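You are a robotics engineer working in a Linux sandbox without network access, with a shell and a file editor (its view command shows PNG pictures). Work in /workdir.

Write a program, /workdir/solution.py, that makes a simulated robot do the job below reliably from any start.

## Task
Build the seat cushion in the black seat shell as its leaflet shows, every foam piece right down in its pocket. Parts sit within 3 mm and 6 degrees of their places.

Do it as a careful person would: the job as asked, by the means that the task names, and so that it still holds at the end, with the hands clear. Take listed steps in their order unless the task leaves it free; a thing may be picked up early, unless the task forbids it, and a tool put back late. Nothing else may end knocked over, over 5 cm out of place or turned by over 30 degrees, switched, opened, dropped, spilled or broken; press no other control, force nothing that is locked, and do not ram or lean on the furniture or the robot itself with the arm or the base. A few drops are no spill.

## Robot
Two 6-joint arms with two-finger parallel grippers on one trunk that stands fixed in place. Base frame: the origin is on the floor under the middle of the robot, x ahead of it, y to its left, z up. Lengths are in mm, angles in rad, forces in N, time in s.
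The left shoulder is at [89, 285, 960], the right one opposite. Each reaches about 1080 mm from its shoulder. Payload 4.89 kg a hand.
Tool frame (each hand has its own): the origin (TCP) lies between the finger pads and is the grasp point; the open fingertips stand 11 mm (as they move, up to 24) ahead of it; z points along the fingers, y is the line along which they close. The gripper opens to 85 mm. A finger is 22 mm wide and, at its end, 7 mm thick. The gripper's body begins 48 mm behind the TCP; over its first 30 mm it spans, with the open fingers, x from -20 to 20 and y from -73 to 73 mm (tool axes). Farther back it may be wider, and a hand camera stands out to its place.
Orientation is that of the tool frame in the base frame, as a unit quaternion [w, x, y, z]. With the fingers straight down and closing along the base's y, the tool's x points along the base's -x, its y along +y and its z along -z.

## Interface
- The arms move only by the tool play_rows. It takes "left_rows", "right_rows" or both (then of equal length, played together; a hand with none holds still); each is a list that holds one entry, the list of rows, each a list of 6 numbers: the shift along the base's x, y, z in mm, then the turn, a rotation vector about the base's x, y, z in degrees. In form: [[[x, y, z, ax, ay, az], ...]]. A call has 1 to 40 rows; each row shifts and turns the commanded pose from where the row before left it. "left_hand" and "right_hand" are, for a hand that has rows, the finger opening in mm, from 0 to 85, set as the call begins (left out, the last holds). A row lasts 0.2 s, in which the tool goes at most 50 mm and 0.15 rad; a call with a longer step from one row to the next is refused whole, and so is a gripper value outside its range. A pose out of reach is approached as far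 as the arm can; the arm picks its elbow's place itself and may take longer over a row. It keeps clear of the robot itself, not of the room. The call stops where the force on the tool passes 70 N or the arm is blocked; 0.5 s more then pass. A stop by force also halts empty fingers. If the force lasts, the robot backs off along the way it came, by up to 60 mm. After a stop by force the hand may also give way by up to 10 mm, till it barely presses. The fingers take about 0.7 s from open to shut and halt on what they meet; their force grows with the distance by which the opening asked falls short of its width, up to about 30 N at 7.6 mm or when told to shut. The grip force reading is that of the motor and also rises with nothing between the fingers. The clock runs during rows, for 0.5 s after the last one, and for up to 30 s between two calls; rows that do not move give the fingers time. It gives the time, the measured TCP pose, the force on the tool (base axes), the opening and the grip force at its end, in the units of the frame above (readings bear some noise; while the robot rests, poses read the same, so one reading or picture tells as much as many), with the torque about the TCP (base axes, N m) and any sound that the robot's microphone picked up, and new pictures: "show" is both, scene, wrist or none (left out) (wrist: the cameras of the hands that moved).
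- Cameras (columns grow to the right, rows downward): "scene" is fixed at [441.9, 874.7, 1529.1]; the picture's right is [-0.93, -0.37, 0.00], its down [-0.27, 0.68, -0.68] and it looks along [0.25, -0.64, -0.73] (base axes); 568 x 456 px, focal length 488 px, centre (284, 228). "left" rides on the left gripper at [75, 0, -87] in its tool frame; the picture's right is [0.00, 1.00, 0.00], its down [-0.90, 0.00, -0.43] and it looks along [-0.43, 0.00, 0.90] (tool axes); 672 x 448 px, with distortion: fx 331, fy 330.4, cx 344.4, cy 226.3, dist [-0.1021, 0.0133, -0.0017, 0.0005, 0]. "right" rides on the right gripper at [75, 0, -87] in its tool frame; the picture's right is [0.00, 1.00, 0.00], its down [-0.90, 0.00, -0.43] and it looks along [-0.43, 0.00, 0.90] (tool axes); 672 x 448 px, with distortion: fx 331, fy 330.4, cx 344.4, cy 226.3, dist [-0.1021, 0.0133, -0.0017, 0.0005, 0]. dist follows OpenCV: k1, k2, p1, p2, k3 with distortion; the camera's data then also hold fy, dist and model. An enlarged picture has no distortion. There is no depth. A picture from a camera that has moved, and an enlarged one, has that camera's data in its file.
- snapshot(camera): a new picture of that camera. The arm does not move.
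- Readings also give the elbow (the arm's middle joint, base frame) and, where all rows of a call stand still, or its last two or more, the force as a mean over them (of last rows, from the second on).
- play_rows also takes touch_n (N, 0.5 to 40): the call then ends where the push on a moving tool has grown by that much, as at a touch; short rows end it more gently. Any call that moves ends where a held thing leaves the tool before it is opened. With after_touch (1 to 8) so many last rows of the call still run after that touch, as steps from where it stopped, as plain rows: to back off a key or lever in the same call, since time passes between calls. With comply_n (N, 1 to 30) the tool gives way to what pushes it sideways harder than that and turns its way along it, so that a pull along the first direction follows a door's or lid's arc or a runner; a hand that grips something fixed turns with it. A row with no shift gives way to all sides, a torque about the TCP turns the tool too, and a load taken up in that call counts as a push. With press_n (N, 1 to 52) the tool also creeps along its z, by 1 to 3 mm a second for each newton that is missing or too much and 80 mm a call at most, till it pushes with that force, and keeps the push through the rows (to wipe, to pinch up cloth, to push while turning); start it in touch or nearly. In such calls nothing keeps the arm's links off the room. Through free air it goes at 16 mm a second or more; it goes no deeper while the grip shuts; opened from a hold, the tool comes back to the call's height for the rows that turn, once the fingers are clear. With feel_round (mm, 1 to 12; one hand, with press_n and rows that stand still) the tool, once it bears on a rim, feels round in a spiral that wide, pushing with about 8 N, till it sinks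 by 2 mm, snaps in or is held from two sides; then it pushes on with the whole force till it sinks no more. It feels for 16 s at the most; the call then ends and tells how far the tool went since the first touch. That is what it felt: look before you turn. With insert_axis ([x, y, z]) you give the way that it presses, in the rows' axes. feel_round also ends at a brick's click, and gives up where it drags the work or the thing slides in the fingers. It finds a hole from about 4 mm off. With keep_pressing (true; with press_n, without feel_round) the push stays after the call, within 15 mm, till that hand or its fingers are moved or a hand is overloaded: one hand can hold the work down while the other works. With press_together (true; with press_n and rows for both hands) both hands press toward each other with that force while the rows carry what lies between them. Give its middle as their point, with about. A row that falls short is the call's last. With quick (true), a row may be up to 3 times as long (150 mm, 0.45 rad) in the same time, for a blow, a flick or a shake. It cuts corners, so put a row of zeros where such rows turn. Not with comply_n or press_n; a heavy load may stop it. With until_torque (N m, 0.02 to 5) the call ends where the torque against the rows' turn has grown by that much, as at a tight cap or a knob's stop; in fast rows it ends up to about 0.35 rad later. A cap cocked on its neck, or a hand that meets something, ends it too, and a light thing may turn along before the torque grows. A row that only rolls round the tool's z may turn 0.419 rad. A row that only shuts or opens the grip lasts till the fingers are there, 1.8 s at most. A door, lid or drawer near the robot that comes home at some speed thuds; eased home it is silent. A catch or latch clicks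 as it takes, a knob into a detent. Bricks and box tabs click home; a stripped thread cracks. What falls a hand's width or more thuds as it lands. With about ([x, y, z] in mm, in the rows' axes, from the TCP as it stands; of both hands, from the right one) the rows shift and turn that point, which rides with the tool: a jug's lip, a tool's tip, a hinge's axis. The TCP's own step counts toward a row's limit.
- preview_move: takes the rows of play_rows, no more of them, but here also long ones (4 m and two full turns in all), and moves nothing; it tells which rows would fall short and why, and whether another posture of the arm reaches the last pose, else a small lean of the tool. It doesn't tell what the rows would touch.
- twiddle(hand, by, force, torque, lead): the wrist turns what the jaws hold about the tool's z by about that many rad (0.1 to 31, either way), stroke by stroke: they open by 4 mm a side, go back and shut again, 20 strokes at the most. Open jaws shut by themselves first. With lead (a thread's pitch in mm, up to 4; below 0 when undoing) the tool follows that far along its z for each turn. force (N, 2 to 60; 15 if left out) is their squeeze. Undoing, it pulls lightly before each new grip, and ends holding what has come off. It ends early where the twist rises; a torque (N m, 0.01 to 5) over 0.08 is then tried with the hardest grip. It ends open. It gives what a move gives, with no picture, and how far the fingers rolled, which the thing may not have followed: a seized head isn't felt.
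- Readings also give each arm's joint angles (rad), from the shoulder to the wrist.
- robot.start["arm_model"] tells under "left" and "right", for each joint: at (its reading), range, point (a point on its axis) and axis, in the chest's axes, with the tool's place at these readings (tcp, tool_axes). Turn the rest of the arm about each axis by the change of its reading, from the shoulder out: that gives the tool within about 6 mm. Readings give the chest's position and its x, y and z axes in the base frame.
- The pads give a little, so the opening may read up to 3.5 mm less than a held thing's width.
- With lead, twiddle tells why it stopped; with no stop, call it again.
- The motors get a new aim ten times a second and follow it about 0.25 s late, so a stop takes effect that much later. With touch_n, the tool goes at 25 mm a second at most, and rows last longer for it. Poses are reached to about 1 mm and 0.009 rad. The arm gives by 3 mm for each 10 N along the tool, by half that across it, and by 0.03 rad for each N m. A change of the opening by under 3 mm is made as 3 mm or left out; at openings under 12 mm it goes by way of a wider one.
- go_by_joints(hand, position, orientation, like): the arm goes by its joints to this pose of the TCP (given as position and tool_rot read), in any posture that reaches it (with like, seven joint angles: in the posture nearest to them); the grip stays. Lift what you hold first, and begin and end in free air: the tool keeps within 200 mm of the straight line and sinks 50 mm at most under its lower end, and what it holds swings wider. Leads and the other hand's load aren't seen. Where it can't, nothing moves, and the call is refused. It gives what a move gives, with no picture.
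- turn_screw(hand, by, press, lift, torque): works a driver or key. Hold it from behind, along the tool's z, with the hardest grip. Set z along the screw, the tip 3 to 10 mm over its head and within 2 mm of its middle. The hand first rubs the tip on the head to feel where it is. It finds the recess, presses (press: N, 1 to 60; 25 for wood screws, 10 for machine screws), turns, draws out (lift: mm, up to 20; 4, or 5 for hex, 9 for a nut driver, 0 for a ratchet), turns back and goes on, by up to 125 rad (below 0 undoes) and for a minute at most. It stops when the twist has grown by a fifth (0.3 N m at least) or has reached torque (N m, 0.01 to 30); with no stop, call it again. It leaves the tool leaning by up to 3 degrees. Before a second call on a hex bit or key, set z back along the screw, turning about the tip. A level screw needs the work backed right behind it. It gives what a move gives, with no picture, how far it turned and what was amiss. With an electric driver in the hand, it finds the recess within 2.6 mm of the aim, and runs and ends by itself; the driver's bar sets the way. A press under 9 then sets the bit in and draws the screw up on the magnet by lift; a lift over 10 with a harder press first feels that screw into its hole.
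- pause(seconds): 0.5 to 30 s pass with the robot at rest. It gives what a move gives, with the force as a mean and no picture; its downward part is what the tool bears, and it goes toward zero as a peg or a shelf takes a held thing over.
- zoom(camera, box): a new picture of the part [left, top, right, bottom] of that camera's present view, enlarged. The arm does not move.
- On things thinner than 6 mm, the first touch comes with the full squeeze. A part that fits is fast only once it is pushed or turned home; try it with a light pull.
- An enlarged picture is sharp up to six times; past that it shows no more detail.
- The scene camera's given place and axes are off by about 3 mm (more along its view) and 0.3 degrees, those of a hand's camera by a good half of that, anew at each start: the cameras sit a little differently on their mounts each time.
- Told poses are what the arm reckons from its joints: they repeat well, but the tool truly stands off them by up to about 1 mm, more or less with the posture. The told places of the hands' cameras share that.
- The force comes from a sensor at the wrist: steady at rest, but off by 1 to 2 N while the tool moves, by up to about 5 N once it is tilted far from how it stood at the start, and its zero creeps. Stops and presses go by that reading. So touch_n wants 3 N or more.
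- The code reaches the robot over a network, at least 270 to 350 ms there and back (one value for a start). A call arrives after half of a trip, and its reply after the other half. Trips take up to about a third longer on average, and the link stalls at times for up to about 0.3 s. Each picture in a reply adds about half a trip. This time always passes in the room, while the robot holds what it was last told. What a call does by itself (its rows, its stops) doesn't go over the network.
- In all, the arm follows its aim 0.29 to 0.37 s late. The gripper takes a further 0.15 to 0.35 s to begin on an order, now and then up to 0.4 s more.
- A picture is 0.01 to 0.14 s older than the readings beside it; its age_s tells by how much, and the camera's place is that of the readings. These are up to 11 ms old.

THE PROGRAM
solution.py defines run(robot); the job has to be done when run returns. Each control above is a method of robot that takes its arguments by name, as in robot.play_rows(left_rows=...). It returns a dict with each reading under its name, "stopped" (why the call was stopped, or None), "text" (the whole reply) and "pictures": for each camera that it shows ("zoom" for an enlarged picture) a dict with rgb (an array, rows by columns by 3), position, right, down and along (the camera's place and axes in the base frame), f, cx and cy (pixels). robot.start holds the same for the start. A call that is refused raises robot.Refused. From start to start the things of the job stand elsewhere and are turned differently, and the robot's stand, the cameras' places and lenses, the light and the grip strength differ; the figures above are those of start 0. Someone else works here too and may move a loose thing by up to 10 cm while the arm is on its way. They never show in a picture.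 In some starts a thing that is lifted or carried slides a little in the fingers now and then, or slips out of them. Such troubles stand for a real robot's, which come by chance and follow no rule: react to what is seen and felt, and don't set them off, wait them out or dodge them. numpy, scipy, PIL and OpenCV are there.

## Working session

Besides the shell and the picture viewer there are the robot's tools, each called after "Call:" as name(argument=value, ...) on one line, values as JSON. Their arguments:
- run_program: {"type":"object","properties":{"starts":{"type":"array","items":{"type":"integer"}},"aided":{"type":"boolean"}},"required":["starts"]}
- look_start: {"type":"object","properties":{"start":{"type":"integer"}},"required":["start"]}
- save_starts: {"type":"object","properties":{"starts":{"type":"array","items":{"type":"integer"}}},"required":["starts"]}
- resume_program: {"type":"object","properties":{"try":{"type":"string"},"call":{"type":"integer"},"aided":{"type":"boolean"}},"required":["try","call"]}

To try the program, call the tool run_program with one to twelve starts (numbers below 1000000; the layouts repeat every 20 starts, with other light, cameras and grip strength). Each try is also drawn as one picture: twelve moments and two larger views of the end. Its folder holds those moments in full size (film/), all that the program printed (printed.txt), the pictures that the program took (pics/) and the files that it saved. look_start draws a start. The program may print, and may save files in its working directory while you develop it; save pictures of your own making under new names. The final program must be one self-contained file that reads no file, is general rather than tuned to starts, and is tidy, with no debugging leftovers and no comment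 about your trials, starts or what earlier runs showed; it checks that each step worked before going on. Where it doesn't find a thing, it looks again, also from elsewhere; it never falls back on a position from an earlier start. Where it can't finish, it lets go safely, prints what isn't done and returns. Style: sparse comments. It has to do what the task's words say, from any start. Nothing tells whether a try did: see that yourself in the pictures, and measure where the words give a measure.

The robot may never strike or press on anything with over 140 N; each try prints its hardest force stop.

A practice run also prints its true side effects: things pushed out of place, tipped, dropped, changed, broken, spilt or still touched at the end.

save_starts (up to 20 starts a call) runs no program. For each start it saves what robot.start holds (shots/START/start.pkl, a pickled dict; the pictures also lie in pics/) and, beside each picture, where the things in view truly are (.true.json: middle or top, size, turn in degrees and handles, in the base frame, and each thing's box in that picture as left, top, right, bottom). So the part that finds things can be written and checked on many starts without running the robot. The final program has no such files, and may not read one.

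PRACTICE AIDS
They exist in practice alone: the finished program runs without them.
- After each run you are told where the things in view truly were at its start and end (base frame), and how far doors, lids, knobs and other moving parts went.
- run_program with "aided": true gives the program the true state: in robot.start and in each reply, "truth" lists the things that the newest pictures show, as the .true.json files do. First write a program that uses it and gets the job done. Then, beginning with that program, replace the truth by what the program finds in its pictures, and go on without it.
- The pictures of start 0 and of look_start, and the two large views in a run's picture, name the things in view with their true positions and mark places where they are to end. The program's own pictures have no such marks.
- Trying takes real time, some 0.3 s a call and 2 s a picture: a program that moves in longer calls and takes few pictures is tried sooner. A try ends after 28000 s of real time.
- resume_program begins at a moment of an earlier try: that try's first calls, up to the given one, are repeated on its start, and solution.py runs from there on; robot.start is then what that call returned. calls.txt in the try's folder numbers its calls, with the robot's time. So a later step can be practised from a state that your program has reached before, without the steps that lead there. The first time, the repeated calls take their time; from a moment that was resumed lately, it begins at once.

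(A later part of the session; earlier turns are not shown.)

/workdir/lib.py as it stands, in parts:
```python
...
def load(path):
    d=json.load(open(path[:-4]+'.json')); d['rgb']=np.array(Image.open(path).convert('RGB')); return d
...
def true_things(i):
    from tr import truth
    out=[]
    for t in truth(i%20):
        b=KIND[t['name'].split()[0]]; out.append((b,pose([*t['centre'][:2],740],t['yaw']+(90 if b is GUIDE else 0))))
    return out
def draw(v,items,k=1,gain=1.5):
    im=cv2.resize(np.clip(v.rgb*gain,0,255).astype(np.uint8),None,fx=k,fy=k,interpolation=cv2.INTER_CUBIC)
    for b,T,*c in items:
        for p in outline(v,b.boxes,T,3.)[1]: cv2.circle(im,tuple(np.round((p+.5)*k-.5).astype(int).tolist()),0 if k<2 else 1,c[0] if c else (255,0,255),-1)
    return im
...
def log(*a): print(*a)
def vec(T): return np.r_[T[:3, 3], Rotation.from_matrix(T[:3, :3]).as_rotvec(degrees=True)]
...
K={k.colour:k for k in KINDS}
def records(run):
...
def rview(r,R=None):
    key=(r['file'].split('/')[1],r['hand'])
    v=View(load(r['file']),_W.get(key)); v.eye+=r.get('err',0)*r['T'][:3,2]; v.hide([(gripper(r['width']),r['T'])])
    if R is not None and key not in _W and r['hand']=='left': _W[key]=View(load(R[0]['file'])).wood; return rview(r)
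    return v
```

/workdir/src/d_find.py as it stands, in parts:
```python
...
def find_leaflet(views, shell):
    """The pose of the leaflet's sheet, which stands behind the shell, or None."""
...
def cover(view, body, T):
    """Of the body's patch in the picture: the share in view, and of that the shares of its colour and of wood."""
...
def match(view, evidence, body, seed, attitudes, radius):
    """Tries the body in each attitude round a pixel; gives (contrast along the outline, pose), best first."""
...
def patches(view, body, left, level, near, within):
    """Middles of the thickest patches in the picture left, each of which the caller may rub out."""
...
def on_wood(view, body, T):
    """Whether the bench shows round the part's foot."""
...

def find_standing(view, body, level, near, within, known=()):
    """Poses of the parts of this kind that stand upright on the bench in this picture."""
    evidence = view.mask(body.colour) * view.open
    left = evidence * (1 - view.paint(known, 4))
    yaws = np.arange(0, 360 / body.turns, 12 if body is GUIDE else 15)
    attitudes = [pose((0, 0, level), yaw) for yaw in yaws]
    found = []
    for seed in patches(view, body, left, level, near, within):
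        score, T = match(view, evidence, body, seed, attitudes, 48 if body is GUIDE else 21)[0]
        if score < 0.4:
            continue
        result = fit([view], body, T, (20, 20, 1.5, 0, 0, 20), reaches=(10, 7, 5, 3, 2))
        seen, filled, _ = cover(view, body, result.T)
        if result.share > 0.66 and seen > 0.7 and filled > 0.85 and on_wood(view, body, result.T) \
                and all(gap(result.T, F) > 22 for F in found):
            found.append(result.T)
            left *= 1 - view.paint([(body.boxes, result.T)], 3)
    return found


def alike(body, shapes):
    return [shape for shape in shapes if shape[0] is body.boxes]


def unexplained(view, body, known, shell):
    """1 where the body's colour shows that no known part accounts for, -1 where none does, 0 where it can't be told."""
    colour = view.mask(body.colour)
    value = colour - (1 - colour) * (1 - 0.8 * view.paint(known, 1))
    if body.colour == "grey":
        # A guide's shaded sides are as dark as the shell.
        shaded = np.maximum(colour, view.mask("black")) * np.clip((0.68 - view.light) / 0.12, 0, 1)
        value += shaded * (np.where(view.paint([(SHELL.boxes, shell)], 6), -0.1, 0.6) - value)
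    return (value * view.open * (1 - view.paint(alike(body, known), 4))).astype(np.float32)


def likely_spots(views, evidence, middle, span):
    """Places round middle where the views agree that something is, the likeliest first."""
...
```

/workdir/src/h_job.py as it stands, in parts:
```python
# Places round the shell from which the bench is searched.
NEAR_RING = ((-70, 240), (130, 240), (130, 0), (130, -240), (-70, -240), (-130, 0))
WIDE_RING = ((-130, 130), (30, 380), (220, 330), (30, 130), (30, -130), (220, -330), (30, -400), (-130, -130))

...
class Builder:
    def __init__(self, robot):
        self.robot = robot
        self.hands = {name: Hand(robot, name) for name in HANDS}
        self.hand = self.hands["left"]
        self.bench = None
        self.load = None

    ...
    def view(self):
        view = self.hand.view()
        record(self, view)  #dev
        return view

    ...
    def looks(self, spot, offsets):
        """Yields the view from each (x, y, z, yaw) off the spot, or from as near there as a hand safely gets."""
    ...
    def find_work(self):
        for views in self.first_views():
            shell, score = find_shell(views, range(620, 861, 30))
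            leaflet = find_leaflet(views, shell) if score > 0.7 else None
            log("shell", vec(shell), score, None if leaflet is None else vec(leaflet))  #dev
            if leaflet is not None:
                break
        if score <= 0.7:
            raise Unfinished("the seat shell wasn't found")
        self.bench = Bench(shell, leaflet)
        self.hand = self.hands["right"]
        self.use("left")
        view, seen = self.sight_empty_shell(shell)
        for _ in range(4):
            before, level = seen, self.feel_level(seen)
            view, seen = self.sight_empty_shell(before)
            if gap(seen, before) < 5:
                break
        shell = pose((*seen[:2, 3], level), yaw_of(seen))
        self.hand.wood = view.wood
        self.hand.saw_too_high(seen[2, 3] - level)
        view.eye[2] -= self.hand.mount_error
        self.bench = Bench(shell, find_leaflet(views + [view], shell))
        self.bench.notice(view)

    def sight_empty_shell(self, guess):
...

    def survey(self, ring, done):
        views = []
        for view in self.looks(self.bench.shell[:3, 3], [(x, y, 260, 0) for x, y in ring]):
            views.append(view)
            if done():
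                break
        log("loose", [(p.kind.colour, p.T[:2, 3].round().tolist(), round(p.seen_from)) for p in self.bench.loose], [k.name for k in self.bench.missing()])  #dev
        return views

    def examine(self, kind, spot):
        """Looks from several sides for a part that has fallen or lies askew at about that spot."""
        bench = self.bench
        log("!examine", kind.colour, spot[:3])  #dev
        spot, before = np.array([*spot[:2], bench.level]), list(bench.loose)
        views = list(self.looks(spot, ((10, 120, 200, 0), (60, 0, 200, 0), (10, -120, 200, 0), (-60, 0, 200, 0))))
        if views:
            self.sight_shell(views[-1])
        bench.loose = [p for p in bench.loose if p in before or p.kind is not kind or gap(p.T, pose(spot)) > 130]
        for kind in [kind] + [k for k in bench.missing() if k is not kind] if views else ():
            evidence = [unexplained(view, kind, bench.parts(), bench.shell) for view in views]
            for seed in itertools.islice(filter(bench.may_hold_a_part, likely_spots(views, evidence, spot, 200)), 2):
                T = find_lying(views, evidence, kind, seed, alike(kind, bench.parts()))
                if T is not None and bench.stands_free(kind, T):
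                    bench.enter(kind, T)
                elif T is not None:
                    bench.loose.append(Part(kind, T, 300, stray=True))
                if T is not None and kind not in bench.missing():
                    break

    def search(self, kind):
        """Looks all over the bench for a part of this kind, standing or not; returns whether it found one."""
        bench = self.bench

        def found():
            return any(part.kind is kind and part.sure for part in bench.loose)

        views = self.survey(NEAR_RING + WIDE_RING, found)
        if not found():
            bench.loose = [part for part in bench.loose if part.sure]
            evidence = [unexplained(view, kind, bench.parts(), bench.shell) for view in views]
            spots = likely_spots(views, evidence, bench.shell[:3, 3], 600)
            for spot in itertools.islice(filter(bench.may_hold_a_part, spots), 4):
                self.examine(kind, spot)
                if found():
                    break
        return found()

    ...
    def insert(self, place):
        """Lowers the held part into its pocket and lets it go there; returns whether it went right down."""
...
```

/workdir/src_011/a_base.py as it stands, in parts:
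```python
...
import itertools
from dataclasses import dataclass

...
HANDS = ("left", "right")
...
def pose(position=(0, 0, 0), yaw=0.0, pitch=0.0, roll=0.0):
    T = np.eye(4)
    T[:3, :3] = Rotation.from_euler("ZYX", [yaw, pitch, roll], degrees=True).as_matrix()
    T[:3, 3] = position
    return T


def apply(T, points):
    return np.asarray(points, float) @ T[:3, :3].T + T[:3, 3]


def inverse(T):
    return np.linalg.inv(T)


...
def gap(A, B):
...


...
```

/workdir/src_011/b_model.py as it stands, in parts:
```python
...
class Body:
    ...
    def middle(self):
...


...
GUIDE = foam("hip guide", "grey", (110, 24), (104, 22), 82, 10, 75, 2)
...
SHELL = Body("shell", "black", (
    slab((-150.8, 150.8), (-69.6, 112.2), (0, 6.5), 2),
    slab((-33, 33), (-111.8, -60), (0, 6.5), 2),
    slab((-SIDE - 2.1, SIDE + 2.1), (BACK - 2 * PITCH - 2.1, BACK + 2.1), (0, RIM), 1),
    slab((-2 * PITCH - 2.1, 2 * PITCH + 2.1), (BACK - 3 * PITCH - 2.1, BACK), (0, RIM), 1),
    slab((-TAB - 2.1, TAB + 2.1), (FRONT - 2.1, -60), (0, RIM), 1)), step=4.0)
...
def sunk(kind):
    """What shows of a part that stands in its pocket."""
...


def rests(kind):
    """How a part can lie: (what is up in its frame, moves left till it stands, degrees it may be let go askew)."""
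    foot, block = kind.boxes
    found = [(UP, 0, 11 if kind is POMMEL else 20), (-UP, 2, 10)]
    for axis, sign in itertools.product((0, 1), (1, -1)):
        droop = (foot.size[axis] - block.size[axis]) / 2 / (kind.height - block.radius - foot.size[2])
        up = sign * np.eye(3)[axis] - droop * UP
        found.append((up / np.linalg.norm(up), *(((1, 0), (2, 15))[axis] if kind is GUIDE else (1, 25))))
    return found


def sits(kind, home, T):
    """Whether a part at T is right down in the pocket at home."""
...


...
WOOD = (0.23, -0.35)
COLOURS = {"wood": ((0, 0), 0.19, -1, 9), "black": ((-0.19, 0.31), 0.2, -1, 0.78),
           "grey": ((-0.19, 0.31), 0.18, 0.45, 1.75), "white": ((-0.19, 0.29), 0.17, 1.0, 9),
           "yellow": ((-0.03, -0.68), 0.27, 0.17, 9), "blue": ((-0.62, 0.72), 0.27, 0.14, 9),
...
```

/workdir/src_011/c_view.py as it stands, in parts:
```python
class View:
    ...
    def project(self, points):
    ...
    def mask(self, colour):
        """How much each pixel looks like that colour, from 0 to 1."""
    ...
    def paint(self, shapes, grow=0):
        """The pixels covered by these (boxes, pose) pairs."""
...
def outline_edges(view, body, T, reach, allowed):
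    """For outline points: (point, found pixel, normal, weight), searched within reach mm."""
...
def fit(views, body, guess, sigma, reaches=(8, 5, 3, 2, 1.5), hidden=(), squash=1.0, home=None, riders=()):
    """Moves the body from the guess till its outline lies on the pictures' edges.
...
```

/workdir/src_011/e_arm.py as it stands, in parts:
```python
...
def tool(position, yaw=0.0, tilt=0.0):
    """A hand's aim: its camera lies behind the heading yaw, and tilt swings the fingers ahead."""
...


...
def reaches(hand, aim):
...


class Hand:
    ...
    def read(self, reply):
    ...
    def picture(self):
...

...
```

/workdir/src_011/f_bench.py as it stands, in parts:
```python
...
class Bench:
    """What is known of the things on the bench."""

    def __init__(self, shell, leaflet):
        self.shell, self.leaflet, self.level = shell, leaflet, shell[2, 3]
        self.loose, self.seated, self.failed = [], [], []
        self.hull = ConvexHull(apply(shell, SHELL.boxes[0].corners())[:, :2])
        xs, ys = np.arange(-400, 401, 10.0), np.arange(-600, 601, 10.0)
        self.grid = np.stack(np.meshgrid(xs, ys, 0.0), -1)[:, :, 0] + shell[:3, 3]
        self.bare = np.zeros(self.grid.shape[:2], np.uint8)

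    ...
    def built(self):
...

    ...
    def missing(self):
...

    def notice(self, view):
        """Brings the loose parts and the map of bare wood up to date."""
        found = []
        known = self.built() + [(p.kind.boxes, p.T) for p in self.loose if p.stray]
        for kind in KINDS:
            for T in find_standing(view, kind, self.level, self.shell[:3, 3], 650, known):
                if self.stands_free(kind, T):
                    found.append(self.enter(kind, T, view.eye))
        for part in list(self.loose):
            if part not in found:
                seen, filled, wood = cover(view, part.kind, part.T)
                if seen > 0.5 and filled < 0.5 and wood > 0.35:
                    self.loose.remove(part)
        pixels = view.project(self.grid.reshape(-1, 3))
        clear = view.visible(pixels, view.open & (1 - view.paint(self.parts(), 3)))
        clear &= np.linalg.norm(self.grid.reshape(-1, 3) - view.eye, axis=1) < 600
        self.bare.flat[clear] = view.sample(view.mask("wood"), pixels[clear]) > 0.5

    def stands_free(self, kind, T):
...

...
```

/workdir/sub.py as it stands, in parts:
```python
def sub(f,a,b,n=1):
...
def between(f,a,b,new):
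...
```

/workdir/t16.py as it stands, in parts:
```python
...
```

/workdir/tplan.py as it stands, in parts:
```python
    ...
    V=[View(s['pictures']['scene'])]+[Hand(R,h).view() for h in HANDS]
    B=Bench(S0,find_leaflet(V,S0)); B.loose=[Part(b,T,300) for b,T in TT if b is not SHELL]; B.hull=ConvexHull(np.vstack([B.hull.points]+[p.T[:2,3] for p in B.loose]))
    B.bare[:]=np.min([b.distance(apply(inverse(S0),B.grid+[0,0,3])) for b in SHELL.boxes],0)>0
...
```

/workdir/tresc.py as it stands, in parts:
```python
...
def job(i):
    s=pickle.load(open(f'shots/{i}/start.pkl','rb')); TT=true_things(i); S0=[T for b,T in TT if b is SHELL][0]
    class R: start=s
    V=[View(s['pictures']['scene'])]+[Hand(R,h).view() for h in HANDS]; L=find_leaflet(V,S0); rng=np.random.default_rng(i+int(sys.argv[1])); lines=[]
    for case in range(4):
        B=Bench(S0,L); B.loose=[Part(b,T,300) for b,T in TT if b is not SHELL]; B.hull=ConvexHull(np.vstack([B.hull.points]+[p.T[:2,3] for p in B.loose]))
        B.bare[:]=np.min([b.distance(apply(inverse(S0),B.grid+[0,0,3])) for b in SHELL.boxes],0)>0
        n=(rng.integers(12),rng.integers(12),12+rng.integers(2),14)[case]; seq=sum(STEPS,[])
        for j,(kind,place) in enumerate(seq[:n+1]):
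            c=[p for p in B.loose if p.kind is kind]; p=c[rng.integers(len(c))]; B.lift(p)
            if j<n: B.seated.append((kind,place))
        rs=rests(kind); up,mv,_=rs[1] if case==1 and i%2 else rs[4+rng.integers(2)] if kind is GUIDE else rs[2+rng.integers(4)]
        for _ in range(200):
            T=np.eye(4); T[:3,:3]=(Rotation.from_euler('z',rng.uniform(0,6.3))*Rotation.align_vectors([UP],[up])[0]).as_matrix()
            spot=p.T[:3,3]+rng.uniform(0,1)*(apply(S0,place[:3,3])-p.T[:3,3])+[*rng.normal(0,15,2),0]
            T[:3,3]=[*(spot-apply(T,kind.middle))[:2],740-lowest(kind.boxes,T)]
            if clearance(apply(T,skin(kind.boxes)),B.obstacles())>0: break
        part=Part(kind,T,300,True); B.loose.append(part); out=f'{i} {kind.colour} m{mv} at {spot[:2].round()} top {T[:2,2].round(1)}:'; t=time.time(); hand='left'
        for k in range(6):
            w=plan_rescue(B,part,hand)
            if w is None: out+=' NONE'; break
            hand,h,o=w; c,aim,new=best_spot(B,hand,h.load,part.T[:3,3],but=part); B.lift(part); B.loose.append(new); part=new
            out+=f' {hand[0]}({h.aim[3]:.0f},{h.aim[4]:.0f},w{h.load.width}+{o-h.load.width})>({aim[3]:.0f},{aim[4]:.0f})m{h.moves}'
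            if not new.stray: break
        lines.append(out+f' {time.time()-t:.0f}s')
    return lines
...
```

```bash
cd /workdir && cat > tcov.py <<'EOF'
from lib import *
import pickle
rel=np.array([T[:2,3]-[S for b,S in TT if b is SHELL][0][:2,3] for TT in map(true_things,range(20)) for b,T in TT if b is not SHELL])
print(rel.min(0),rel.max(0), np.percentile(rel,[2,98],axis=0))
ab=np.array([T[:2,3] for TT in map(true_things,range(20)) for b,T in TT]); print(ab.min(0),ab.max(0))
sh=np.array([T[:2,3] for TT in map(true_things,range(20)) for b,T in TT if b is SHELL]); print(sh.min(0),sh.max(0))
s=pickle.load(open('shots/0/start.pkl','rb'))
class R: start=s
h=Hand(R,'left'); v=h.view(); e0=v.eye-h.T[:3,3]
xs=np.arange(-300,421,40); ys=np.arange(-520,521,40)
def cov(x,y,z=260):
    v.eye=np.array([x,y,z])+e0; M=np.zeros((len(xs),len(ys)))
    for i,a in enumerate(xs):
        for j,b in enumerate(ys):
            if np.linalg.norm(v.eye-[a,b,0])<520:
                M[i,j]=min(cover(v,GUIDE,pose((a,b,0),yaw))[0] for yaw in (0,60,120))>0.85
    return M
def show(ring):
    M=sum(cov(*p) for p in ring); print(ring); print('     '+''.join('|' if y%200==0 else ' ' for y in ys))
    for i in range(len(xs))[::-1]: print(f'{xs[i]:4d} '+''.join(str(int(m)) if m else '.' for m in M[i]))
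import sys
for a in sys.argv[1:]: show(eval(a))
EOF
python tcov.py "((0,0),)" "((-70, 240), (130, 240), (130, 0), (130, -240), (-70, -240), (-130, 0))" "((-150, 240), (90, 240), (110, 0), (90, -240), (-150, -240), (-150, 0))"
```

```text
[-204. -405.] [332. 405.] [[-184.   -375.04]
 [ 257.06  388.02]]
[ 318. -277.] [1004.  654.]
[438.  97.] [729. 260.]
((0, 0),)
        |    |    |    |    |   
 420 ...........................
 380 ...........................
 340 ...........................
 300 ...........11111...........
 260 ..........1111111..........
 220 ...........11111...........
 180 ......1....11111....1......
 140 .....111...11111...111.....
 100 .....11111111111111111.....
  60 .....11111111111111111.....
  20 .....1111111111111111......
 -20 ......111111111111111......
 -60 ......111111111111111......
-100 ......11111111111111.......
-140 ...........................
-180 ...........................
-220 ...........................
-260 ...........................
-300 ...........................
((-70, 240), (130, 240), (130, 0), (130, -240), (-70, -240), (-130, 0))
        |    |    |    |    |   
 420 ....1111112111112111111....
 380 ....111111111111111111.....
 340 .....11111.11111.11111.....
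 300 1....12111.12121.11121....1
 260 11...22211.22322.11222...11
 220 111123333333333333333321111
 180 111123333323343333333311111
 140 111113333334444333333211111
 100 211112333323545323333211112
  60 221112433324564423333211121
  20 122111232113454311232111221
 -20 111112222123333321222211111
 -60 111112222223333222222211111
-100 111112222222333222222111111
-140 11111222222233222222211111.
-180 .11...111111232111111...11.
-220 ......11111111111111.......
-260 ...........................
-300 ...........................
((-150, 240), (90, 240), (110, 0), (90, -240), (-150, -240), (-150, 0))
        |    |    |    |    |   
 420 .............1.............
 380 ....1111112111112111111....
 340 ....111111.11111111111.....
 300 .....12111.11111.11121.....
 260 1....12211.12121.11221....1
 220 11...22221122322112222...11
 180 111112222223333322222211111
 140 111123333344444443333221111
 100 111123333334444333333211111
  60 111112333323444323333211111
  20 211112433323544323333211111
 -20 121..22211.23532.11222..121
 -60 111112222223333322222211111
-100 111112222223333322222211111
-140 111112222223333222222111111
-180 111111222222333222222111111
-220 11111122222233222222111111.
-260 .11....11...121...11....11.
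-300 ...........................
```

```bash
cd /workdir && python - <<'EOF'
from sub import *
sub('h_job.py','''NEAR_RING = ((-70, 240), (130, 240), (130, 0), (130, -240), (-70, -240), (-130, 0))
WIDE_RING = ((-130, 130), (30, 380), (220, 330), (30, 130), (30, -130), (220, -330), (30, -400), (-130, -130))''',
'''NEAR_RING = ((-140, 240), (100, 240), (120, 0), (100, -240), (-140, -240), (-140, 0))
WIDE_RING = ((-170, 120), (30, 380), (220, 330), (0, 130), (0, -130), (220, -330), (-20, -400), (-170, -120))''')
sub('h_job.py','''# Places round the shell from which''','''# Places round the middle of the work from which''')
between('h_job.py','    def survey(','    def examine(','''    def survey(self, ring, done):
        """Looks from the ring's places, then straight at what was only glimpsed, till done; returns the views."""
        def tour():
            yield from self.looks(self.bench.middle, [(x, y, 260, 0) for x, y in ring])
            for part in [p for p in self.bench.loose if not p.sure]:
                yield from self.looks(part.T[:3, 3], ((0, 50, 240, 0), (-30, -50, 240, 0)))

        views = []
        for view in tour():
            views.append(view)
            if done():
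                break
        log("loose", [(p.kind.colour, p.T[:2, 3].round().tolist(), round(p.seen_from), p.sure) for p in self.bench.loose], [k.name for k in self.bench.missing()])  #dev
        return views

''')
sub('h_job.py','''        self.bench = Bench(shell, find_leaflet(views + [view], shell))
        self.bench.notice(view)
''','''        self.bench = Bench(shell, find_leaflet(views + [view], shell), self.bench.middle)
        self.bench.notice(view)
''')
sub('h_job.py','''        self.bench = Bench(shell, leaflet)
''','''        self.bench = Bench(shell, leaflet, shell[:3, 3])
''')
sub('h_job.py','''likely_spots(views, evidence, bench.shell[:3, 3], 600)''','''likely_spots(views, evidence, bench.middle, 600)''')
sub('f_bench.py','''    def __init__(self, shell, leaflet):
        self.shell, self.leaflet, self.level = shell, leaflet, shell[2, 3]
''','''    def __init__(self, shell, leaflet, middle):
        self.shell, self.leaflet, self.level = shell, leaflet, shell[2, 3]
        self.middle = np.array([*middle[:2], self.level])
''')
sub('f_bench.py','''[:, :, 0] + shell[:3, 3]''','''[:, :, 0] + self.middle''')
sub('f_bench.py','''self.level, self.shell[:3, 3], 650, known)''','''self.level, self.middle, 650, known)''')
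EOF
sed -i 's/Bench(S0,find_leaflet(V,S0))/Bench(S0,find_leaflet(V,S0),S0[:3,3])/' tplan.py; sed -i 's/Bench(S0,L)/Bench(S0,L,S0[:3,3])/' tresc.py; grep -n "Bench(" *.py | grep -v solution | cut -c1-80
python - <<'EOF'
import os; os.chdir('/workdir')
from lib import *
for sx,sy in ((438,97),(438,260),(470,260),(729,97),(729,260)):
    print(sx,sy,[''.join(h[0] for h in HANDS if reaches(h,tool((sx+x,sy+y,1000)))) or '-' for x,y in NEAR_RING+WIDE_RING])
EOF
sed -n 255,270p runs/016_start203/log.txt | cut -c1-100;  python t16.py 016_start203 0 70 grey 636 -206;  python t16.py 016_start203 640 850 grey 636 -206 | grep '\[s'
```

```text
tplan.py:7:    B=Bench(S0,find_leaflet(V,S0),S0[:3,3]); B.loose=[Part(b,T,300) f
tresc.py:9:        B=Bench(S0,L,S0[:3,3]); B.loose=[Part(b,T,300) for b,T in TT 
438 97 ['lr', 'l', 'lr', 'lr', 'lr', 'lr', 'lr', 'l', 'l', 'lr', 'lr', 'r', 'lr', 'lr']
438 260 ['l', 'l', 'lr', 'lr', 'lr', 'lr', 'lr', 'l', 'l', 'l', 'lr', 'lr', 'lr', 'lr']
470 260 ['l', 'l', 'lr', 'lr', 'lr', 'lr', 'lr', 'l', 'l', 'l', 'lr', 'lr', 'lr', 'lr']
729 97 ['l', 'l', 'l', 'r', 'lr', 'lr', 'lr', 'l', '-', 'l', 'lr', '-', 'r', 'lr']
729 260 ['l', 'l', 'l', '-', 'lr', 'lr', 'l', 'l', '-', 'l', 'l', '-', 'lr', 'lr']
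plan hip guide None
  pic left 639.8 observe [ 604.02  427.73 1000.69    0.      0.  ]
  pic left 642.9 observe [ 804.02  427.73 1000.69    0.      0.  ]
  pic left 646.5 observe [ 804.02  187.73 1000.69    0.      0.  ]
  pic right 655.0 observe [ 804.02  -52.27 1000.69    0.      0.  ]
  pic right 658.4 observe [ 604.02  -52.27 1000.69    0.      0.  ]
  pic right 661.9 observe [ 544.02  187.73 1000.69    0.      0.  ]
  pic left 669.6 observe [ 544.02  317.73 1000.69    0.      0.  ]
  pic left 673.1 observe [ 704.02  567.73 1000.69    0.      0.  ]
  pic left 676.3 observe [ 894.02  517.73 1000.69    0.      0.  ]
  pic left 680.1 observe [ 704.02  317.73 1000.69    0.      0.  ]
  pic left 683.6 observe [ 704.02   57.73 1000.69    0.      0.  ]
  pic right 692.4 observe [ 859.02 -101.02 1000.69    0.      0.  ]
  pic right 695.9 observe [ 704.02 -212.27 1000.69    0.      0.  ]
  pic right 699.6 observe [ 544.02   57.73 1000.69    0.      0.  ]
loose [('grey', [633.0, -203.0], 345), ('orange', [801.0, -205.0], 386)] ['hip guide']
37 /020_left.png [ 527.  426. 1090.] [-190.  196.]
41 /021_left.png [ 728.  426. 1090.] [-374.  -21.]
44 /023_left.png [ 728.  187. 1090.] [-103.  -22.]
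53 026_right.png [ 729.  -53. 1088.] [153. -42.]
57 027_right.png [ 529.  -53. 1089.] [191. 191.] [s0.43 [ 633. -204.] y15 sh0.66 seen1.00 f0.79 wTrue] [s0.54 [ 633. -204.] y15 sh0.65 seen1.00 f0.79 wTrue]
60 029_right.png [ 468.  187. 1089.] [ 14. 242.] [s0.43 [ 639. -216.] y15 sh0.83 seen0.66 f0.94 wTrue] [s0.34 [ 639. -216.] y15 sh0.81 seen0.66 f0.94 wTrue]
69 /032_left.png [621. 446. 965.] [-63. 453.]
655 291_right.png [ 728.  -53. 1086.] [151. -44.] [s0.23 [ 633. -213.] y22 sh0.82 seen0.07 f0.91 wTrue]
658 292_right.png [ 528.  -53. 1087.] [190. 191.] [s0.42 [ 633. -204.] y15 sh0.64 seen1.00 f0.74 wTrue] [s0.53 [ 633. -204.] y15 sh0.64 seen1.00 f0.74 wTrue]
662 293_right.png [ 468.  187. 1087.] [ 11. 242.] [s0.37 [ 646. -176.] y138 sh0.20 seen0.99 f0.56 wTrue] [s0.35 [ 636. -170.] y147 sh0.23 seen1.00 f0.46 wTrue]
684 /299_left.png [ 628.   56. 1091.] [66. 91.] [s0.63 [ 634. -216.] y15 sh0.57 seen1.00 f0.96 wTrue] [s0.79 [ 637. -214.] y15 sh0.54 seen1.00 f0.96 wTrue]
696 303_right.png [ 628. -213. 1086.] [351.  81.] [s0.82 [ 633. -203.] y15 sh0.70 seen1.00 f1.00 wTrue] [s0.97 [ 633. -203.] y15 sh0.70 seen1.00 f1.00 wTrue]
700 304_right.png [ 468.   57. 1086.] [106. 244.] [s0.57 [ 633. -204.] y14 sh0.62 seen1.00 f0.78 wTrue] [s0.46 [ 633. -204.] y14 sh0.62 seen1.00 f0.78 wTrue]
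729 312_right.png [ 713. -277. 1026.] [456. -55.] [s0.34 [ 654. -150.] y114 sh0.48 seen0.17 f0.81 wTrue] [s0.31 [ 654. -150.] y114 sh0.46 seen0.15 f0.79 wTrue]
732 313_right.png [ 706. -251. 1027.] [414. -45.] [s0.33 [ 674. -235.] y91 sh0.27 seen0.85 f0.16 wTrue]
734 314_right.png [ 647. -253. 1026.] [412.  54.] [s0.66 [ 633. -202.] y13 sh0.48 seen0.86 f1.00 wTrue] [s0.59 [ 633. -202.] y13 sh0.49 seen0.87 f1.00 wTrue]
736 315_right.png [ 604. -178. 1027.] [304. 119.] [s0.69 [ 633. -203.] y14 sh0.75 seen1.00 f1.00 wTrue] [s0.98 [ 633. -203.] y14 sh0.73 seen1.00 f1.00 wTrue]
742 316_right.png [ 684. -275. 1027.] [448.  -6.] [s0.40 [ 633. -203.] y14 sh0.97 seen0.37 f1.00 wTrue]
744 317_right.png [ 685. -249. 1026.] [409.  -8.] [s0.39 [ 632. -200.] y9 sh0.60 seen0.32 f1.00 wTrue]
746 318_right.png [ 630. -252. 1027.] [408.  81.] [s0.72 [ 633. -202.] y13 sh0.53 seen0.99 f1.00 wTrue] [s0.83 [ 633. -202.] y13 sh0.53 seen0.99 f1.00 wTrue]
749 319_right.png [ 585. -176. 1027.] [303. 144.] [s0.69 [ 633. -204.] y14 sh0.68 seen1.00 f1.00 wTrue] [s0.98 [ 633. -204.] y14 sh0.69 seen1.00 f1.00 wTrue]
754 320_right.png [ 698. -269. 1027.] [442. -29.] [s0.34 [ 657. -152.] y111 sh0.27 seen0.81 f0.37 wTrue]
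757 321_right.png [ 695. -245. 1026.] [404. -26.] [s0.33 [ 632. -201.] y14 sh0.71 seen0.21 f1.00 wTrue]
759 322_right.png [ 638. -248. 1027.] [404.  68.] [s0.66 [ 633. -202.] y13 sh0.48 seen0.95 f1.00 wTrue] [s0.69 [ 633. -202.] y13 sh0.48 seen0.95 f1.00 wTrue]
762 323_right.png [ 594. -173. 1027.] [298. 133.] [s0.67 [ 633. -203.] y14 sh0.66 seen1.00 f1.00 wTrue] [s0.88 [ 633. -203.] y14 sh0.67 seen1.00 f1.00 wTrue]
786 330_right.png [ 724.  -51. 1085.] [149. -39.] [s0.27 [ 694. -234.] y122 sh0.26 seen0.98 f0.12 wTrue] [s0.29 [ 695. -234.] y121 sh0.22 seen0.98 f0.13 wTrue]
789 331_right.png [ 524.  -51. 1086.] [188. 195.] [s0.44 [ 633. -204.] y15 sh0.65 seen1.00 f0.71 wTrue] [s0.52 [ 633. -204.] y15 sh0.65 seen1.00 f0.71 wTrue]
792 332_right.png [ 464.  189. 1085.] [ 10. 245.] [s0.35 [ 635. -169.] y148 sh0.23 seen1.00 f0.47 wTrue] [s0.35 [ 637. -167.] y143 sh0.23 seen1.00 f0.44 wTrue]
814 /339_left.png [ 627.   56. 1091.] [66. 93.] [s0.62 [ 637. -214.] y15 sh0.53 seen1.00 f0.97 wTrue] [s0.77 [ 637. -214.] y15 sh0.54 seen1.00 f0.97 wTrue]
826 342_right.png [ 625. -212. 1084.] [350.  84.] [s0.77 [ 633. -204.] y13 sh0.82 seen1.00 f1.00 wTrue] [s0.87 [ 633. -204.] y14 sh0.81 seen1.00 f1.00 wTrue]
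829 343_right.png [ 559. -222.  990.] [339. 198.] [s0.84 [ 634. -204.] y15 sh0.93 seen1.00 f1.00 wTrue] [s0.99 [ 634. -204.] y15 sh0.93 seen1.00 f1.00 wTrue]
```

```bash
cd /workdir && cat > t17.py <<'EOF'
from lib import *
import sys
run='runs/'+sys.argv[1]; R=records(run); T=pose((float(sys.argv[2]),float(sys.argv[3]),740),float(sys.argv[4])); rows=[]
for t in sys.argv[5:]:
    r=min(R,key=lambda r:abs(r['t']-float(t))); v=rview(r,R)
    res=fit([v],GUIDE,T,(5,5,1.5,0,0,5)); c=v.project(apply(res.T,[0,0,40])); k=3
    im=draw(v,[],k,1.3); p,f,n,w=outline_edges(v,GUIDE,res.T,2,v.open)
    for q,ww,pp in zip(f,w,v.project(apply(res.T,p))): cv2.circle(im,tuple(np.round((pp+.5)*k-.5).astype(int).tolist()),1,(0,255,0) if ww>0.1 and np.linalg.norm(q-pp)<1 else (255,255,0) if ww>0.1 else (255,0,0),-1)
    m=cv2.resize((np.dstack([v.mask('grey'),v.mask('wood'),v.mask('black')])*255).astype(np.uint8),None,fx=k,fy=k,interpolation=cv2.INTER_NEAREST)
    crop=lambda a: cv2.getRectSubPix(a,(440,400),(float(c[0]*k),float(c[1]*k)))
    rows.append(np.vstack([crop(im),crop(m)])); print(t,res.share,cover(v,GUIDE,res.T),v.wood)
Image.fromarray(np.hstack(rows)).save('view/g.png')
EOF
python t17.py 016_start203 633 -204 15 57 684 736
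```

```text
57 0.6565656565656566 (np.float64(1.0), 0.7929540276527405, 0.0010072430595755577) [128.58 106.27  76.84]
684 0.6481481481481481 (np.float64(1.0), 0.9311582446098328, 0.0) [140.78 115.29  82.74]
736 0.7830188679245284 (np.float64(1.0), 1.0, 0.0) [137.15 113.23  82.16]
```

View /workdir/view/g.png

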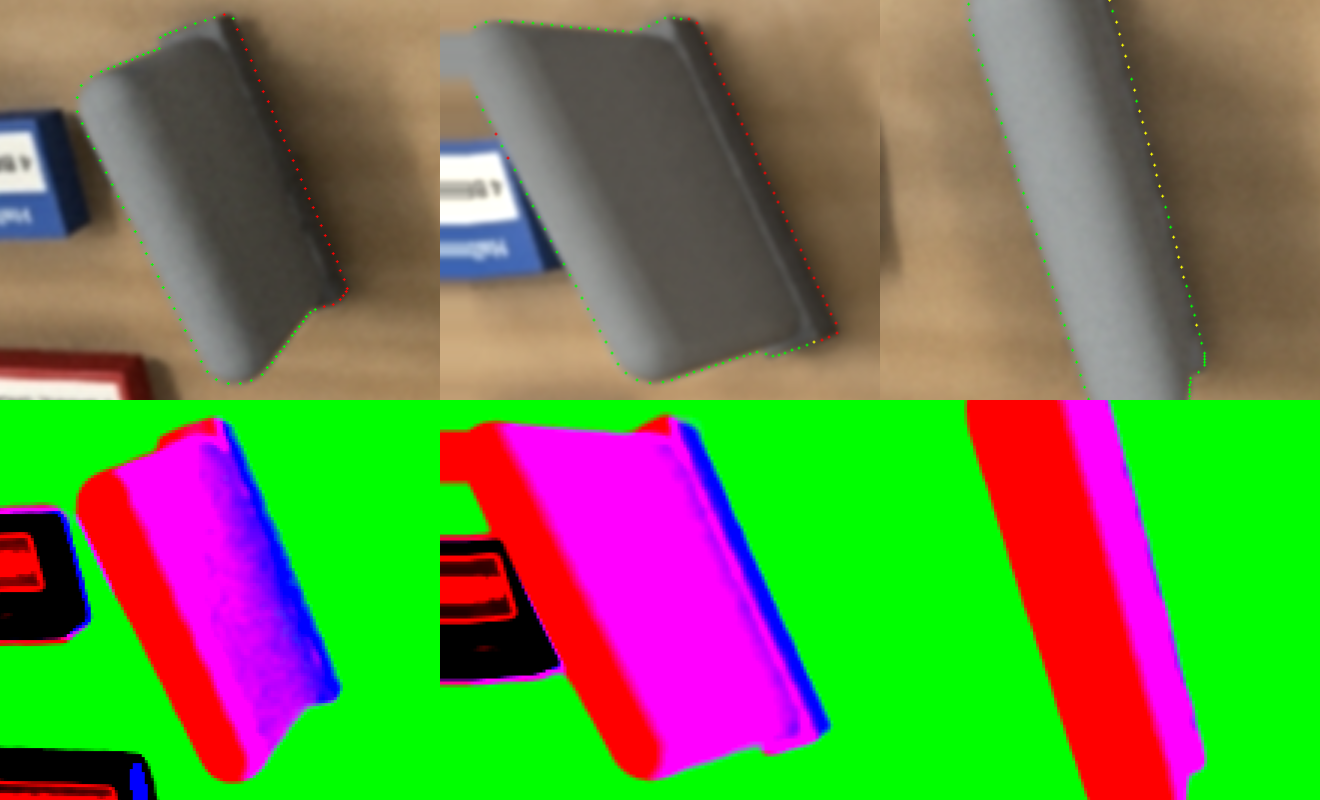

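```bash
cd /workdir && cat > t18.py <<'EOF'
from lib import *
import sys
from multiprocessing import Pool
def job(run):
    R=records(run); st=int(run.split('start')[1]); G=[T for b,T in true_things(st) if b is GUIDE]; out=[]
    t_end=min([r['t'] for r in R if r['load'] and r['load'][0]=='grey']+[1e9])
    V=[r for r in R if r['who']=='observe' and r['t']<t_end-15 and not r['load']]
    for r in V:
        if r['truth']: G=[pose((*x['centre'][:2],740),x['yaw']+90) for x in r['truth'] if 'guide' in x['name']]
        v=rview(r,R); B=Bench(r['shell'],None,r['shell'][:3,3]); B.seated=[(K[c],p) for c,p in r['seated']]
        others=[(K[c].boxes,T) for c,T in r['loose'] if c!='grey']
        F=[T for T in (find_standing(v,GUIDE,B.level,B.middle,650,B.built(),*([B.shell] if NEW else []))) if B.stands_free(GUIDE,T)]
        for T in G:
            far=np.linalg.norm(T[:3,3]-v.eye)
            if cover(v,GUIDE,T)[0]>0.9 and far<520:
                e=min([gap(T,f) for f in F]+[99]); out.append((run[5:],round(r['t']),'hit' if e<30 else 'miss',e,far,T[:2,3]))
        for f in F:
            if min([gap(T,f) for T in G]+[99])>=30: out.append((run[5:],round(r['t']),'false',0,0,f[:2,3].round()))
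    return out
import inspect
NEW='shell' in inspect.signature(find_standing).parameters
if __name__=='__main__':
    O=sum(Pool(2).map(job,[r for a in sys.argv[1:] for r in sorted(glob.glob(f'runs/{a}_*'))]),[])
    for run in sorted({o[0] for o in O}):
        o=[x for x in O if x[0]==run]; e=[x[3] for x in o if x[2]=='hit']
        print(run,'hit',len(e),'miss',[x[1] for x in o if x[2]=='miss'],'>8mm',sum(np.array(e)>8),'false',[(x[1],x[5].tolist()) for x in o if x[2]=='false'][:5])
    print({k:sum(o[2]==k for o in O) for k in ('hit','miss','false')}, np.percentile([o[3] for o in O if o[2]=='hit'],[50,90,97]))
EOF
time python t18.py 016 011
```

```text
011_start160 hit 18 miss [500] >8mm 2 false []
011_start162 hit 24 miss [40, 122, 947, 950, 955, 959, 968, 1020, 1024, 1028, 1032] >8mm 3 false [(934, [856.0, 151.0]), (1007, [857.0, 151.0])]
011_start163 hit 46 miss [129, 291, 341, 345, 486, 492, 540, 546, 855, 859, 964, 988, 1006, 1009, 1081, 1093, 1112, 1115] >8mm 2 false [(335, [1047.0, 369.0])]
011_start165 hit 13 miss [29, 264, 629, 644, 702, 705, 712, 717, 720, 723, 727, 734, 737, 740, 744, 750, 753, 756, 760, 767, 770, 773, 777, 783, 786, 790, 793, 799, 803, 806, 809, 815, 818, 821, 825, 831, 834, 837, 841, 847, 850, 854, 857, 863, 866, 870, 873, 879, 883, 886, 890, 896, 899, 902, 905, 911, 914, 917, 921, 927, 930, 933, 936, 942, 945, 948, 951, 957, 960, 964, 967, 972, 975, 978, 982, 987, 990, 993, 996, 1001, 1004, 1007, 1010, 1016, 1019, 1022, 1025, 1030, 1033, 1036, 1039, 1045, 1047, 1050, 1053, 1059, 1062, 1065, 1068] >8mm 1 false []
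011_start166 hit 8 miss [575, 582] >8mm 1 false [(572, [784.0, 312.0])]
011_start167 hit 10 miss [47, 123, 705, 954, 961, 964, 983, 985, 988, 992] >8mm 0 false [(591, [926.0, -425.0])]
011_start169 hit 8 miss [33, 650, 672, 675, 675, 678, 761, 878, 878] >8mm 1 false [(187, [942.0, 350.0]), (678, [863.0, -472.0])]
011_start171 hit 9 miss [36, 621, 624, 627, 627, 631, 654, 658, 658, 661, 664, 688, 691, 691, 694, 697, 721, 724, 728, 731, 755, 758, 758, 761, 764, 789, 792, 792, 795, 798, 822, 825, 825, 828, 832, 855, 858, 858, 861, 865, 889, 892, 892, 895, 898, 921, 924, 924, 927, 931, 954, 957, 957, 960, 963, 987, 990, 990, 993, 996, 1031, 1040] >8mm 1 false []
011_start174 hit 15 miss [217, 329] >8mm 0 false []
011_start175 hit 27 miss [110, 302, 349, 396, 444, 540, 1018, 1172, 1177, 1181, 1185, 1188, 1190, 1194, 1213, 1216, 1219, 1222, 1254, 1257, 1260, 1263, 1283, 1286, 1289, 1292, 1312, 1315, 1318, 1322, 1352, 1355, 1358, 1361, 1394, 1397, 1400, 1403, 1424, 1426, 1430, 1433, 1453, 1456, 1459, 1462, 1494, 1497, 1500, 1503, 1537, 1540, 1543, 1546, 1567, 1570, 1573, 1576, 1610, 1613, 1616, 1619, 1640, 1643, 1646, 1649, 1681, 1684, 1687, 1690, 1723, 1726, 1729, 1732, 1754, 1757, 1760, 1763, 1784, 1787, 1790, 1793, 1825, 1828, 1831, 1834, 1867, 1870, 1873, 1876, 1897, 1900, 1903, 1906, 1927, 1930, 1933, 1936, 1967, 1970, 1973, 1976, 2009, 2012, 2016, 2019] >8mm 1 false []
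011_start177 hit 6 miss [36, 132, 374, 404, 437, 673] >8mm 0 false []
011_start178 hit 14 miss [35, 354, 358, 812, 815] >8mm 0 false [(512, [763.0, 711.0]), (700, [194.0, 735.0])]
016_start200 hit 6 miss [270, 521] >8mm 0 false []
016_start201 hit 5 miss [] >8mm 0 false []
016_start202 hit 8 miss [] >8mm 0 false []
016_start203 hit 4 miss [57, 140, 209, 527, 531] >8mm 0 false []
016_start204 hit 4 miss [468] >8mm 0 false []
016_start205 hit 6 miss [33] >8mm 0 false [(41, [726.0, 16.0])]
016_start206 hit 6 miss [] >8mm 0 false []
016_start207 hit 4 miss [60, 354] >8mm 1 false []
016_start208 hit 7 miss [51] >8mm 0 false []
016_start209 hit 3 miss [37, 460] >8mm 0 false []
016_start210 hit 5 miss [] >8mm 0 false []
016_start211 hit 6 miss [34] >8mm 0 false [(138, [815.0, 398.0]), (480, [754.0, 659.0])]
{'hit': 262, 'miss': 346, 'false': 12} [2.37 5.   8.84]
real	7m10.369s
user	12m25.650s
sys	0m2.753s
```

```bash
cd /workdir && python - <<'EOF'
from sub import *
s=open('t18.py').read()
s=s.replace("if 'guide' in x['name']]","if 'guide' in x['name']]; up=[abs(x['centre'][2]-781)<1.5 for x in r['truth'] if 'guide' in x['name']]\n        else: up=[1,1]\n        if not all(up) or r['t']>700 or (r['t']>70 and int(r['t'])%3): continue")
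s=s.replace("print(run,'hit'","any(x[2]!='hit' for x in o) and print(run,'hit'")
open('t18.py','w').write(s)
EOF
time python t18.py 016 011 009 | tail -1
python - <<'EOF'
import os; os.chdir('/workdir')
from sub import *
sub('c_view.py','''           "grey": ((-0.19, 0.31), 0.18, 0.45, 1.75), "white"''','''           "grey": ((-0.19, 0.31), 0.18, 0.45, 1.75), "dim grey": ((-0.19, 0.31), 0.2, 0.12, 1.75),
           "white"''')
sub('c_view.py','''    if body.colour == "grey":
        light''','''    if body.colour.endswith("grey"):
        light''')
sub('b_model.py','''def rests(kind):''','''def on_bench(kind):
    """The part as it looks away from the shell, where its shaded sides can't be taken for that."""
    return replace(kind, colour="dim grey") if kind is GUIDE else kind


def rests(kind):''')
sub('a_base.py','import dataclass','import dataclass, replace')
between('d_find.py','def find_standing','def alike','''def find_standing(view, kind, level, near, within, known, shell):
    """Poses of the parts of this kind that stand upright on the bench in this picture."""
    body = on_bench(kind)
    left = view.mask(kind.colour) * view.open
    evidence = np.maximum(left, view.mask(body.colour) * view.open * (1 - view.paint([(SHELL.boxes, shell)], 4)))
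    left = left * (1 - view.paint(known, 4))
    yaws = np.arange(0, 360 / kind.turns, 12 if kind is GUIDE else 15)
    attitudes = [pose((0, 0, level), yaw) for yaw in yaws]
    found = []
    for seed in patches(view, body, left, level, near, within):
        score, T = match(view, evidence, body, seed, attitudes, 48 if kind is GUIDE else 21)[0]
        if score < 0.4:
            continue
        result = fit([view], body, T, (20, 20, 1.5, 0, 0, 20), reaches=(10, 7, 5, 3, 2))
        seen, filled, _ = cover(view, body, result.T)
        if result.share > 0.66 and seen > 0.7 and filled > 0.85 and cover(view, kind, result.T)[1] > 0.45 \\
                and on_wood(view, body, result.T) and all(gap(result.T, F) > 22 for F in found):
            found.append(result.T)
            left *= 1 - view.paint([(body.boxes, result.T)], 3)
    return found


''')
sub('f_bench.py','650, known)','650, known, self.shell)')
EOF
time python t18.py 016 011 009
```

```text
{'hit': 143, 'miss': 36, 'false': 5} [2.14 3.96 5.67]
009_start120 hit 4 miss [258, 268, 447] >8mm 0 false []
009_start124 hit 2 miss [637] >8mm 0 false []
009_start125 hit 4 miss [20] >8mm 0 false []
009_start129 hit 2 miss [23] >8mm 0 false []
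009_start131 hit 6 miss [24] >8mm 0 false []
009_start133 hit 2 miss [] >8mm 0 false [(255, [792.0, 656.0])]
009_start136 hit 5 miss [27] >8mm 0 false []
009_start139 hit 4 miss [] >8mm 0 false [(102, [728.0, 708.0])]
011_start162 hit 4 miss [40] >8mm 0 false []
011_start163 hit 9 miss [129, 291, 486, 546] >8mm 0 false []
011_start165 hit 8 miss [29, 264] >8mm 0 false []
011_start167 hit 2 miss [47, 123] >8mm 0 false [(591, [926.0, -425.0])]
011_start169 hit 2 miss [33, 678] >8mm 0 false [(678, [863.0, -472.0])]
011_start171 hit 5 miss [36] >8mm 1 false []
011_start174 hit 6 miss [217] >8mm 0 false []
011_start175 hit 7 miss [396, 540] >8mm 0 false []
011_start177 hit 2 miss [36, 132, 673] >8mm 0 false []
011_start178 hit 5 miss [35, 354, 358] >8mm 0 false []
016_start203 hit 4 miss [57] >8mm 0 false []
016_start204 hit 4 miss [468] >8mm 0 false []
016_start205 hit 4 miss [33] >8mm 0 false [(41, [726.0, 16.0])]
016_start207 hit 0 miss [60] >8mm 0 false []
016_start208 hit 4 miss [51] >8mm 0 false []
016_start209 hit 2 miss [37] >8mm 0 false []
016_start211 hit 4 miss [34] >8mm 0 false []
{'hit': 143, 'miss': 36, 'false': 5} [2.14 3.96 5.67]
real	2m40.059s
user	4m58.345s
sys	0m1.046s
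Traceback (most recent call last):
  File "<stdin>", line 3, in <module>
  File "/workdir/sub.py", line 3, in sub
    s=open(f).read(); assert s.count(a)==n,(f,s.count(a),a); open(f,'w').write(s.replace(a,b))
                             ^^^^^^^^^^^^^
AssertionError: ('/workdir/src/c_view.py', 0, '           "grey": ((-0.19, 0.31), 0.18, 0.45, 1.75), "white"')

real	2m52.624s
user	5m16.200s
sys	0m1.079s
```

```bash
cd /workdir && grep -n "^COLOURS" -A4 src/*.py | cut -c1-60; cat > /tmp/e.py <<'EOF'
import os,sys; os.chdir('/workdir'); sys.path.insert(0,'.')
from sub import *
sub('b_model.py' if 'COLOURS = ' in open('src/b_model.py').read() else 'c_view.py','''0.18, 0.45, 1.75), "white"''','''0.18, 0.45, 1.75), "dim grey": ((-0.19, 0.31), 0.2, 0.12, 1.75),
           "white"''')
sub('c_view.py','''    if body.colour == "grey":
        light''','''    if body.colour.endswith("grey"):
        light''')
sub('b_model.py','''def rests(kind):''','''def on_bench(kind):
    """The part as it looks away from the shell, where its shaded sides can't be taken for that."""
    return replace(kind, colour="dim grey") if kind is GUIDE else kind


def rests(kind):''')
sub('a_base.py','import dataclass','import dataclass, replace')
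between('d_find.py','def find_standing','def alike','''def find_standing(view, kind, level, near, within, known, shell):
    """Poses of the parts of this kind that stand upright on the bench in this picture."""
    body = on_bench(kind)
    left = view.mask(kind.colour) * view.open
    evidence = np.maximum(left, view.mask(body.colour) * view.open * (1 - view.paint([(SHELL.boxes, shell)], 4)))
    left = left * (1 - view.paint(known, 4))
    yaws = np.arange(0, 360 / kind.turns, 12 if kind is GUIDE else 15)
    attitudes = [pose((0, 0, level), yaw) for yaw in yaws]
    found = []
    for seed in patches(view, body, left, level, near, within):
        score, T = match(view, evidence, body, seed, attitudes, 48 if kind is GUIDE else 21)[0]
        if score < 0.4:
            continue
        result = fit([view], body, T, (20, 20, 1.5, 0, 0, 20), reaches=(10, 7, 5, 3, 2))
        seen, filled, _ = cover(view, body, result.T)
        if result.share > 0.66 and seen > 0.7 and filled > 0.85 and cover(view, kind, result.T)[1] > 0.45 \\
                and on_wood(view, body, result.T) and all(gap(result.T, F) > 22 for F in found):
            found.append(result.T)
            left *= 1 - view.paint([(body.boxes, result.T)], 3)
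    return found


''')
sub('f_bench.py','650, known)','650, known, self.shell)')
EOF
python /tmp/e.py && time python t18.py 016 011 009
```

```text
src/b_model.py:103:COLOURS = {"wood": ((0, 0), 0.19, -1, 9),
src/b_model.py-104-           "grey": ((-0.19, 0.31), 0.18, 
src/b_model.py-105-           "yellow": ((-0.03, -0.68), 0.2
src/b_model.py-106-           "green": ((-0.79, -0.24), 0.33
src/b_model.py-107-EDGE_NOISE = 1.0
009_start131 hit 6 miss [24] >8mm 0 false []
009_start133 hit 2 miss [] >8mm 0 false [(255, [792.0, 656.0]), (364, [229.0, 619.0])]
009_start136 hit 5 miss [27] >8mm 0 false []
009_start139 hit 4 miss [] >8mm 0 false [(102, [728.0, 708.0])]
011_start165 hit 9 miss [264] >8mm 0 false []
011_start167 hit 4 miss [] >8mm 0 false [(591, [926.0, -425.0])]
011_start169 hit 3 miss [678] >8mm 0 false [(678, [863.0, -472.0])]
011_start171 hit 5 miss [36] >8mm 0 false []
011_start177 hit 4 miss [673] >8mm 0 false []
011_start178 hit 7 miss [35] >8mm 0 false []
016_start203 hit 5 miss [] >8mm 0 false [(53, [1067.0, -26.0])]
016_start205 hit 5 miss [] >8mm 0 false [(26, [734.0, 325.0]), (41, [726.0, 17.0])]
{'hit': 172, 'miss': 7, 'false': 8} [2.1  3.74 5.07]
real	2m32.101s
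user	4m42.749s
sys	0m0.962s
```

```bash
cd /workdir && cat > t19.py <<'EOF'
from lib import *
import sys
run='runs/'+sys.argv[1]; R=records(run); r=min(R,key=lambda r:abs(r['t']-float(sys.argv[2]))); v=rview(r,R)
seats=[(K[c],p) for c,p in r['seated']]
S=fit([v],SHELL,r['shell'],(4,4,3,.25,.25,2),riders=seats).T; k=3; im=draw(v,[],k,1.4)
for kind,place in seats:
    others=[(q.boxes,S@p) for q,p in seats if p is not place]; home=S@place
    nearer=[(b,T) for b,T in others if b is kind.boxes or gap(T,pose(v.eye))<gap(home,pose(v.eye))]
    res=fit([v],sunk(kind),home,(1.5,1.5,3,3,3,2),reaches=(5,3,2,1.5),hidden=nearer)
    print(kind.colour,place[:2,3],vec(inverse(home)@res.T),round(res.share,2),res.count,sits(kind,home,res.T))
    p,f,n,w=outline_edges(v,sunk(kind),res.T,1.5,v.open&(1-v.paint(nearer,2)))
    for q,ww,pp in zip(f,w,v.project(apply(res.T,p))): cv2.circle(im,tuple(np.round((pp+.5)*k-.5).astype(int).tolist()),1,(255,255,255) if ww>0.1 and np.linalg.norm(q-pp)<1 else (255,0,255) if ww>0.1 else (255,0,0),-1)
Image.fromarray(im[:900,300:1750]).save('view/g.png')
EOF
python t19.py 016_start205 620
```

```text
blue [-87.  79.] [-0.77  3.14 -0.59  3.87  0.41 -0.18] 1.0 38 False
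yellow [-29.  79.] [ 0.42  0.66 -0.97  1.36  0.12 -0.14] 0.9 46 True
yellow [29. 79.] [-0.07  0.83 -0.44  1.31  0.06  0.52] 0.96 46 True
blue [87. 79.] [ 0.12  3.17 -0.58  3.87  0.29 -0.05] 1.0 39 False
green [-87.  21.] [-1.38  0.94 -1.8   0.55  0.75  0.08] 0.98 62 True
yellow [-29.  21.] [ 0.3   1.4   0.65  0.83 -0.58  0.03] 1.0 46 True
blue [29. 21.] [ 0.04  1.77 -1.5   1.52  0.22 -0.12] 0.82 45 True
green [87. 21.] [ 1.39  1.49 -1.2   0.88 -0.74 -0.13] 0.94 60 True
green [-87. -37.] [-1.14  0.91 -2.07 -0.03  0.51  0.31] 0.98 60 True
blue [-29. -37.] [-0.03  1.21 -1.54  0.03 -0.46  0.12] 1.0 66 True
green [ 29. -37.] [ 0.16 -0.02 -2.32 -0.73  0.22  0.48] 1.0 61 True
green [ 87. -37.] [ 1.02  0.57 -2.6  -0.18 -0.45  0.31] 1.0 60 True
grey [-131.   50.] [ 0.62  0.54  0.07  0.43 -0.22 -0.11] 0.84 48 True
grey [131.  50.] [-0.04 -0.73  0.06 -0.57  0.1  -0.32] 0.83 44 True
orange [  0. -87.] [ 0.14 -0.34 -1.65 -0.13 -0.08  0.64] 1.0 46 True
```

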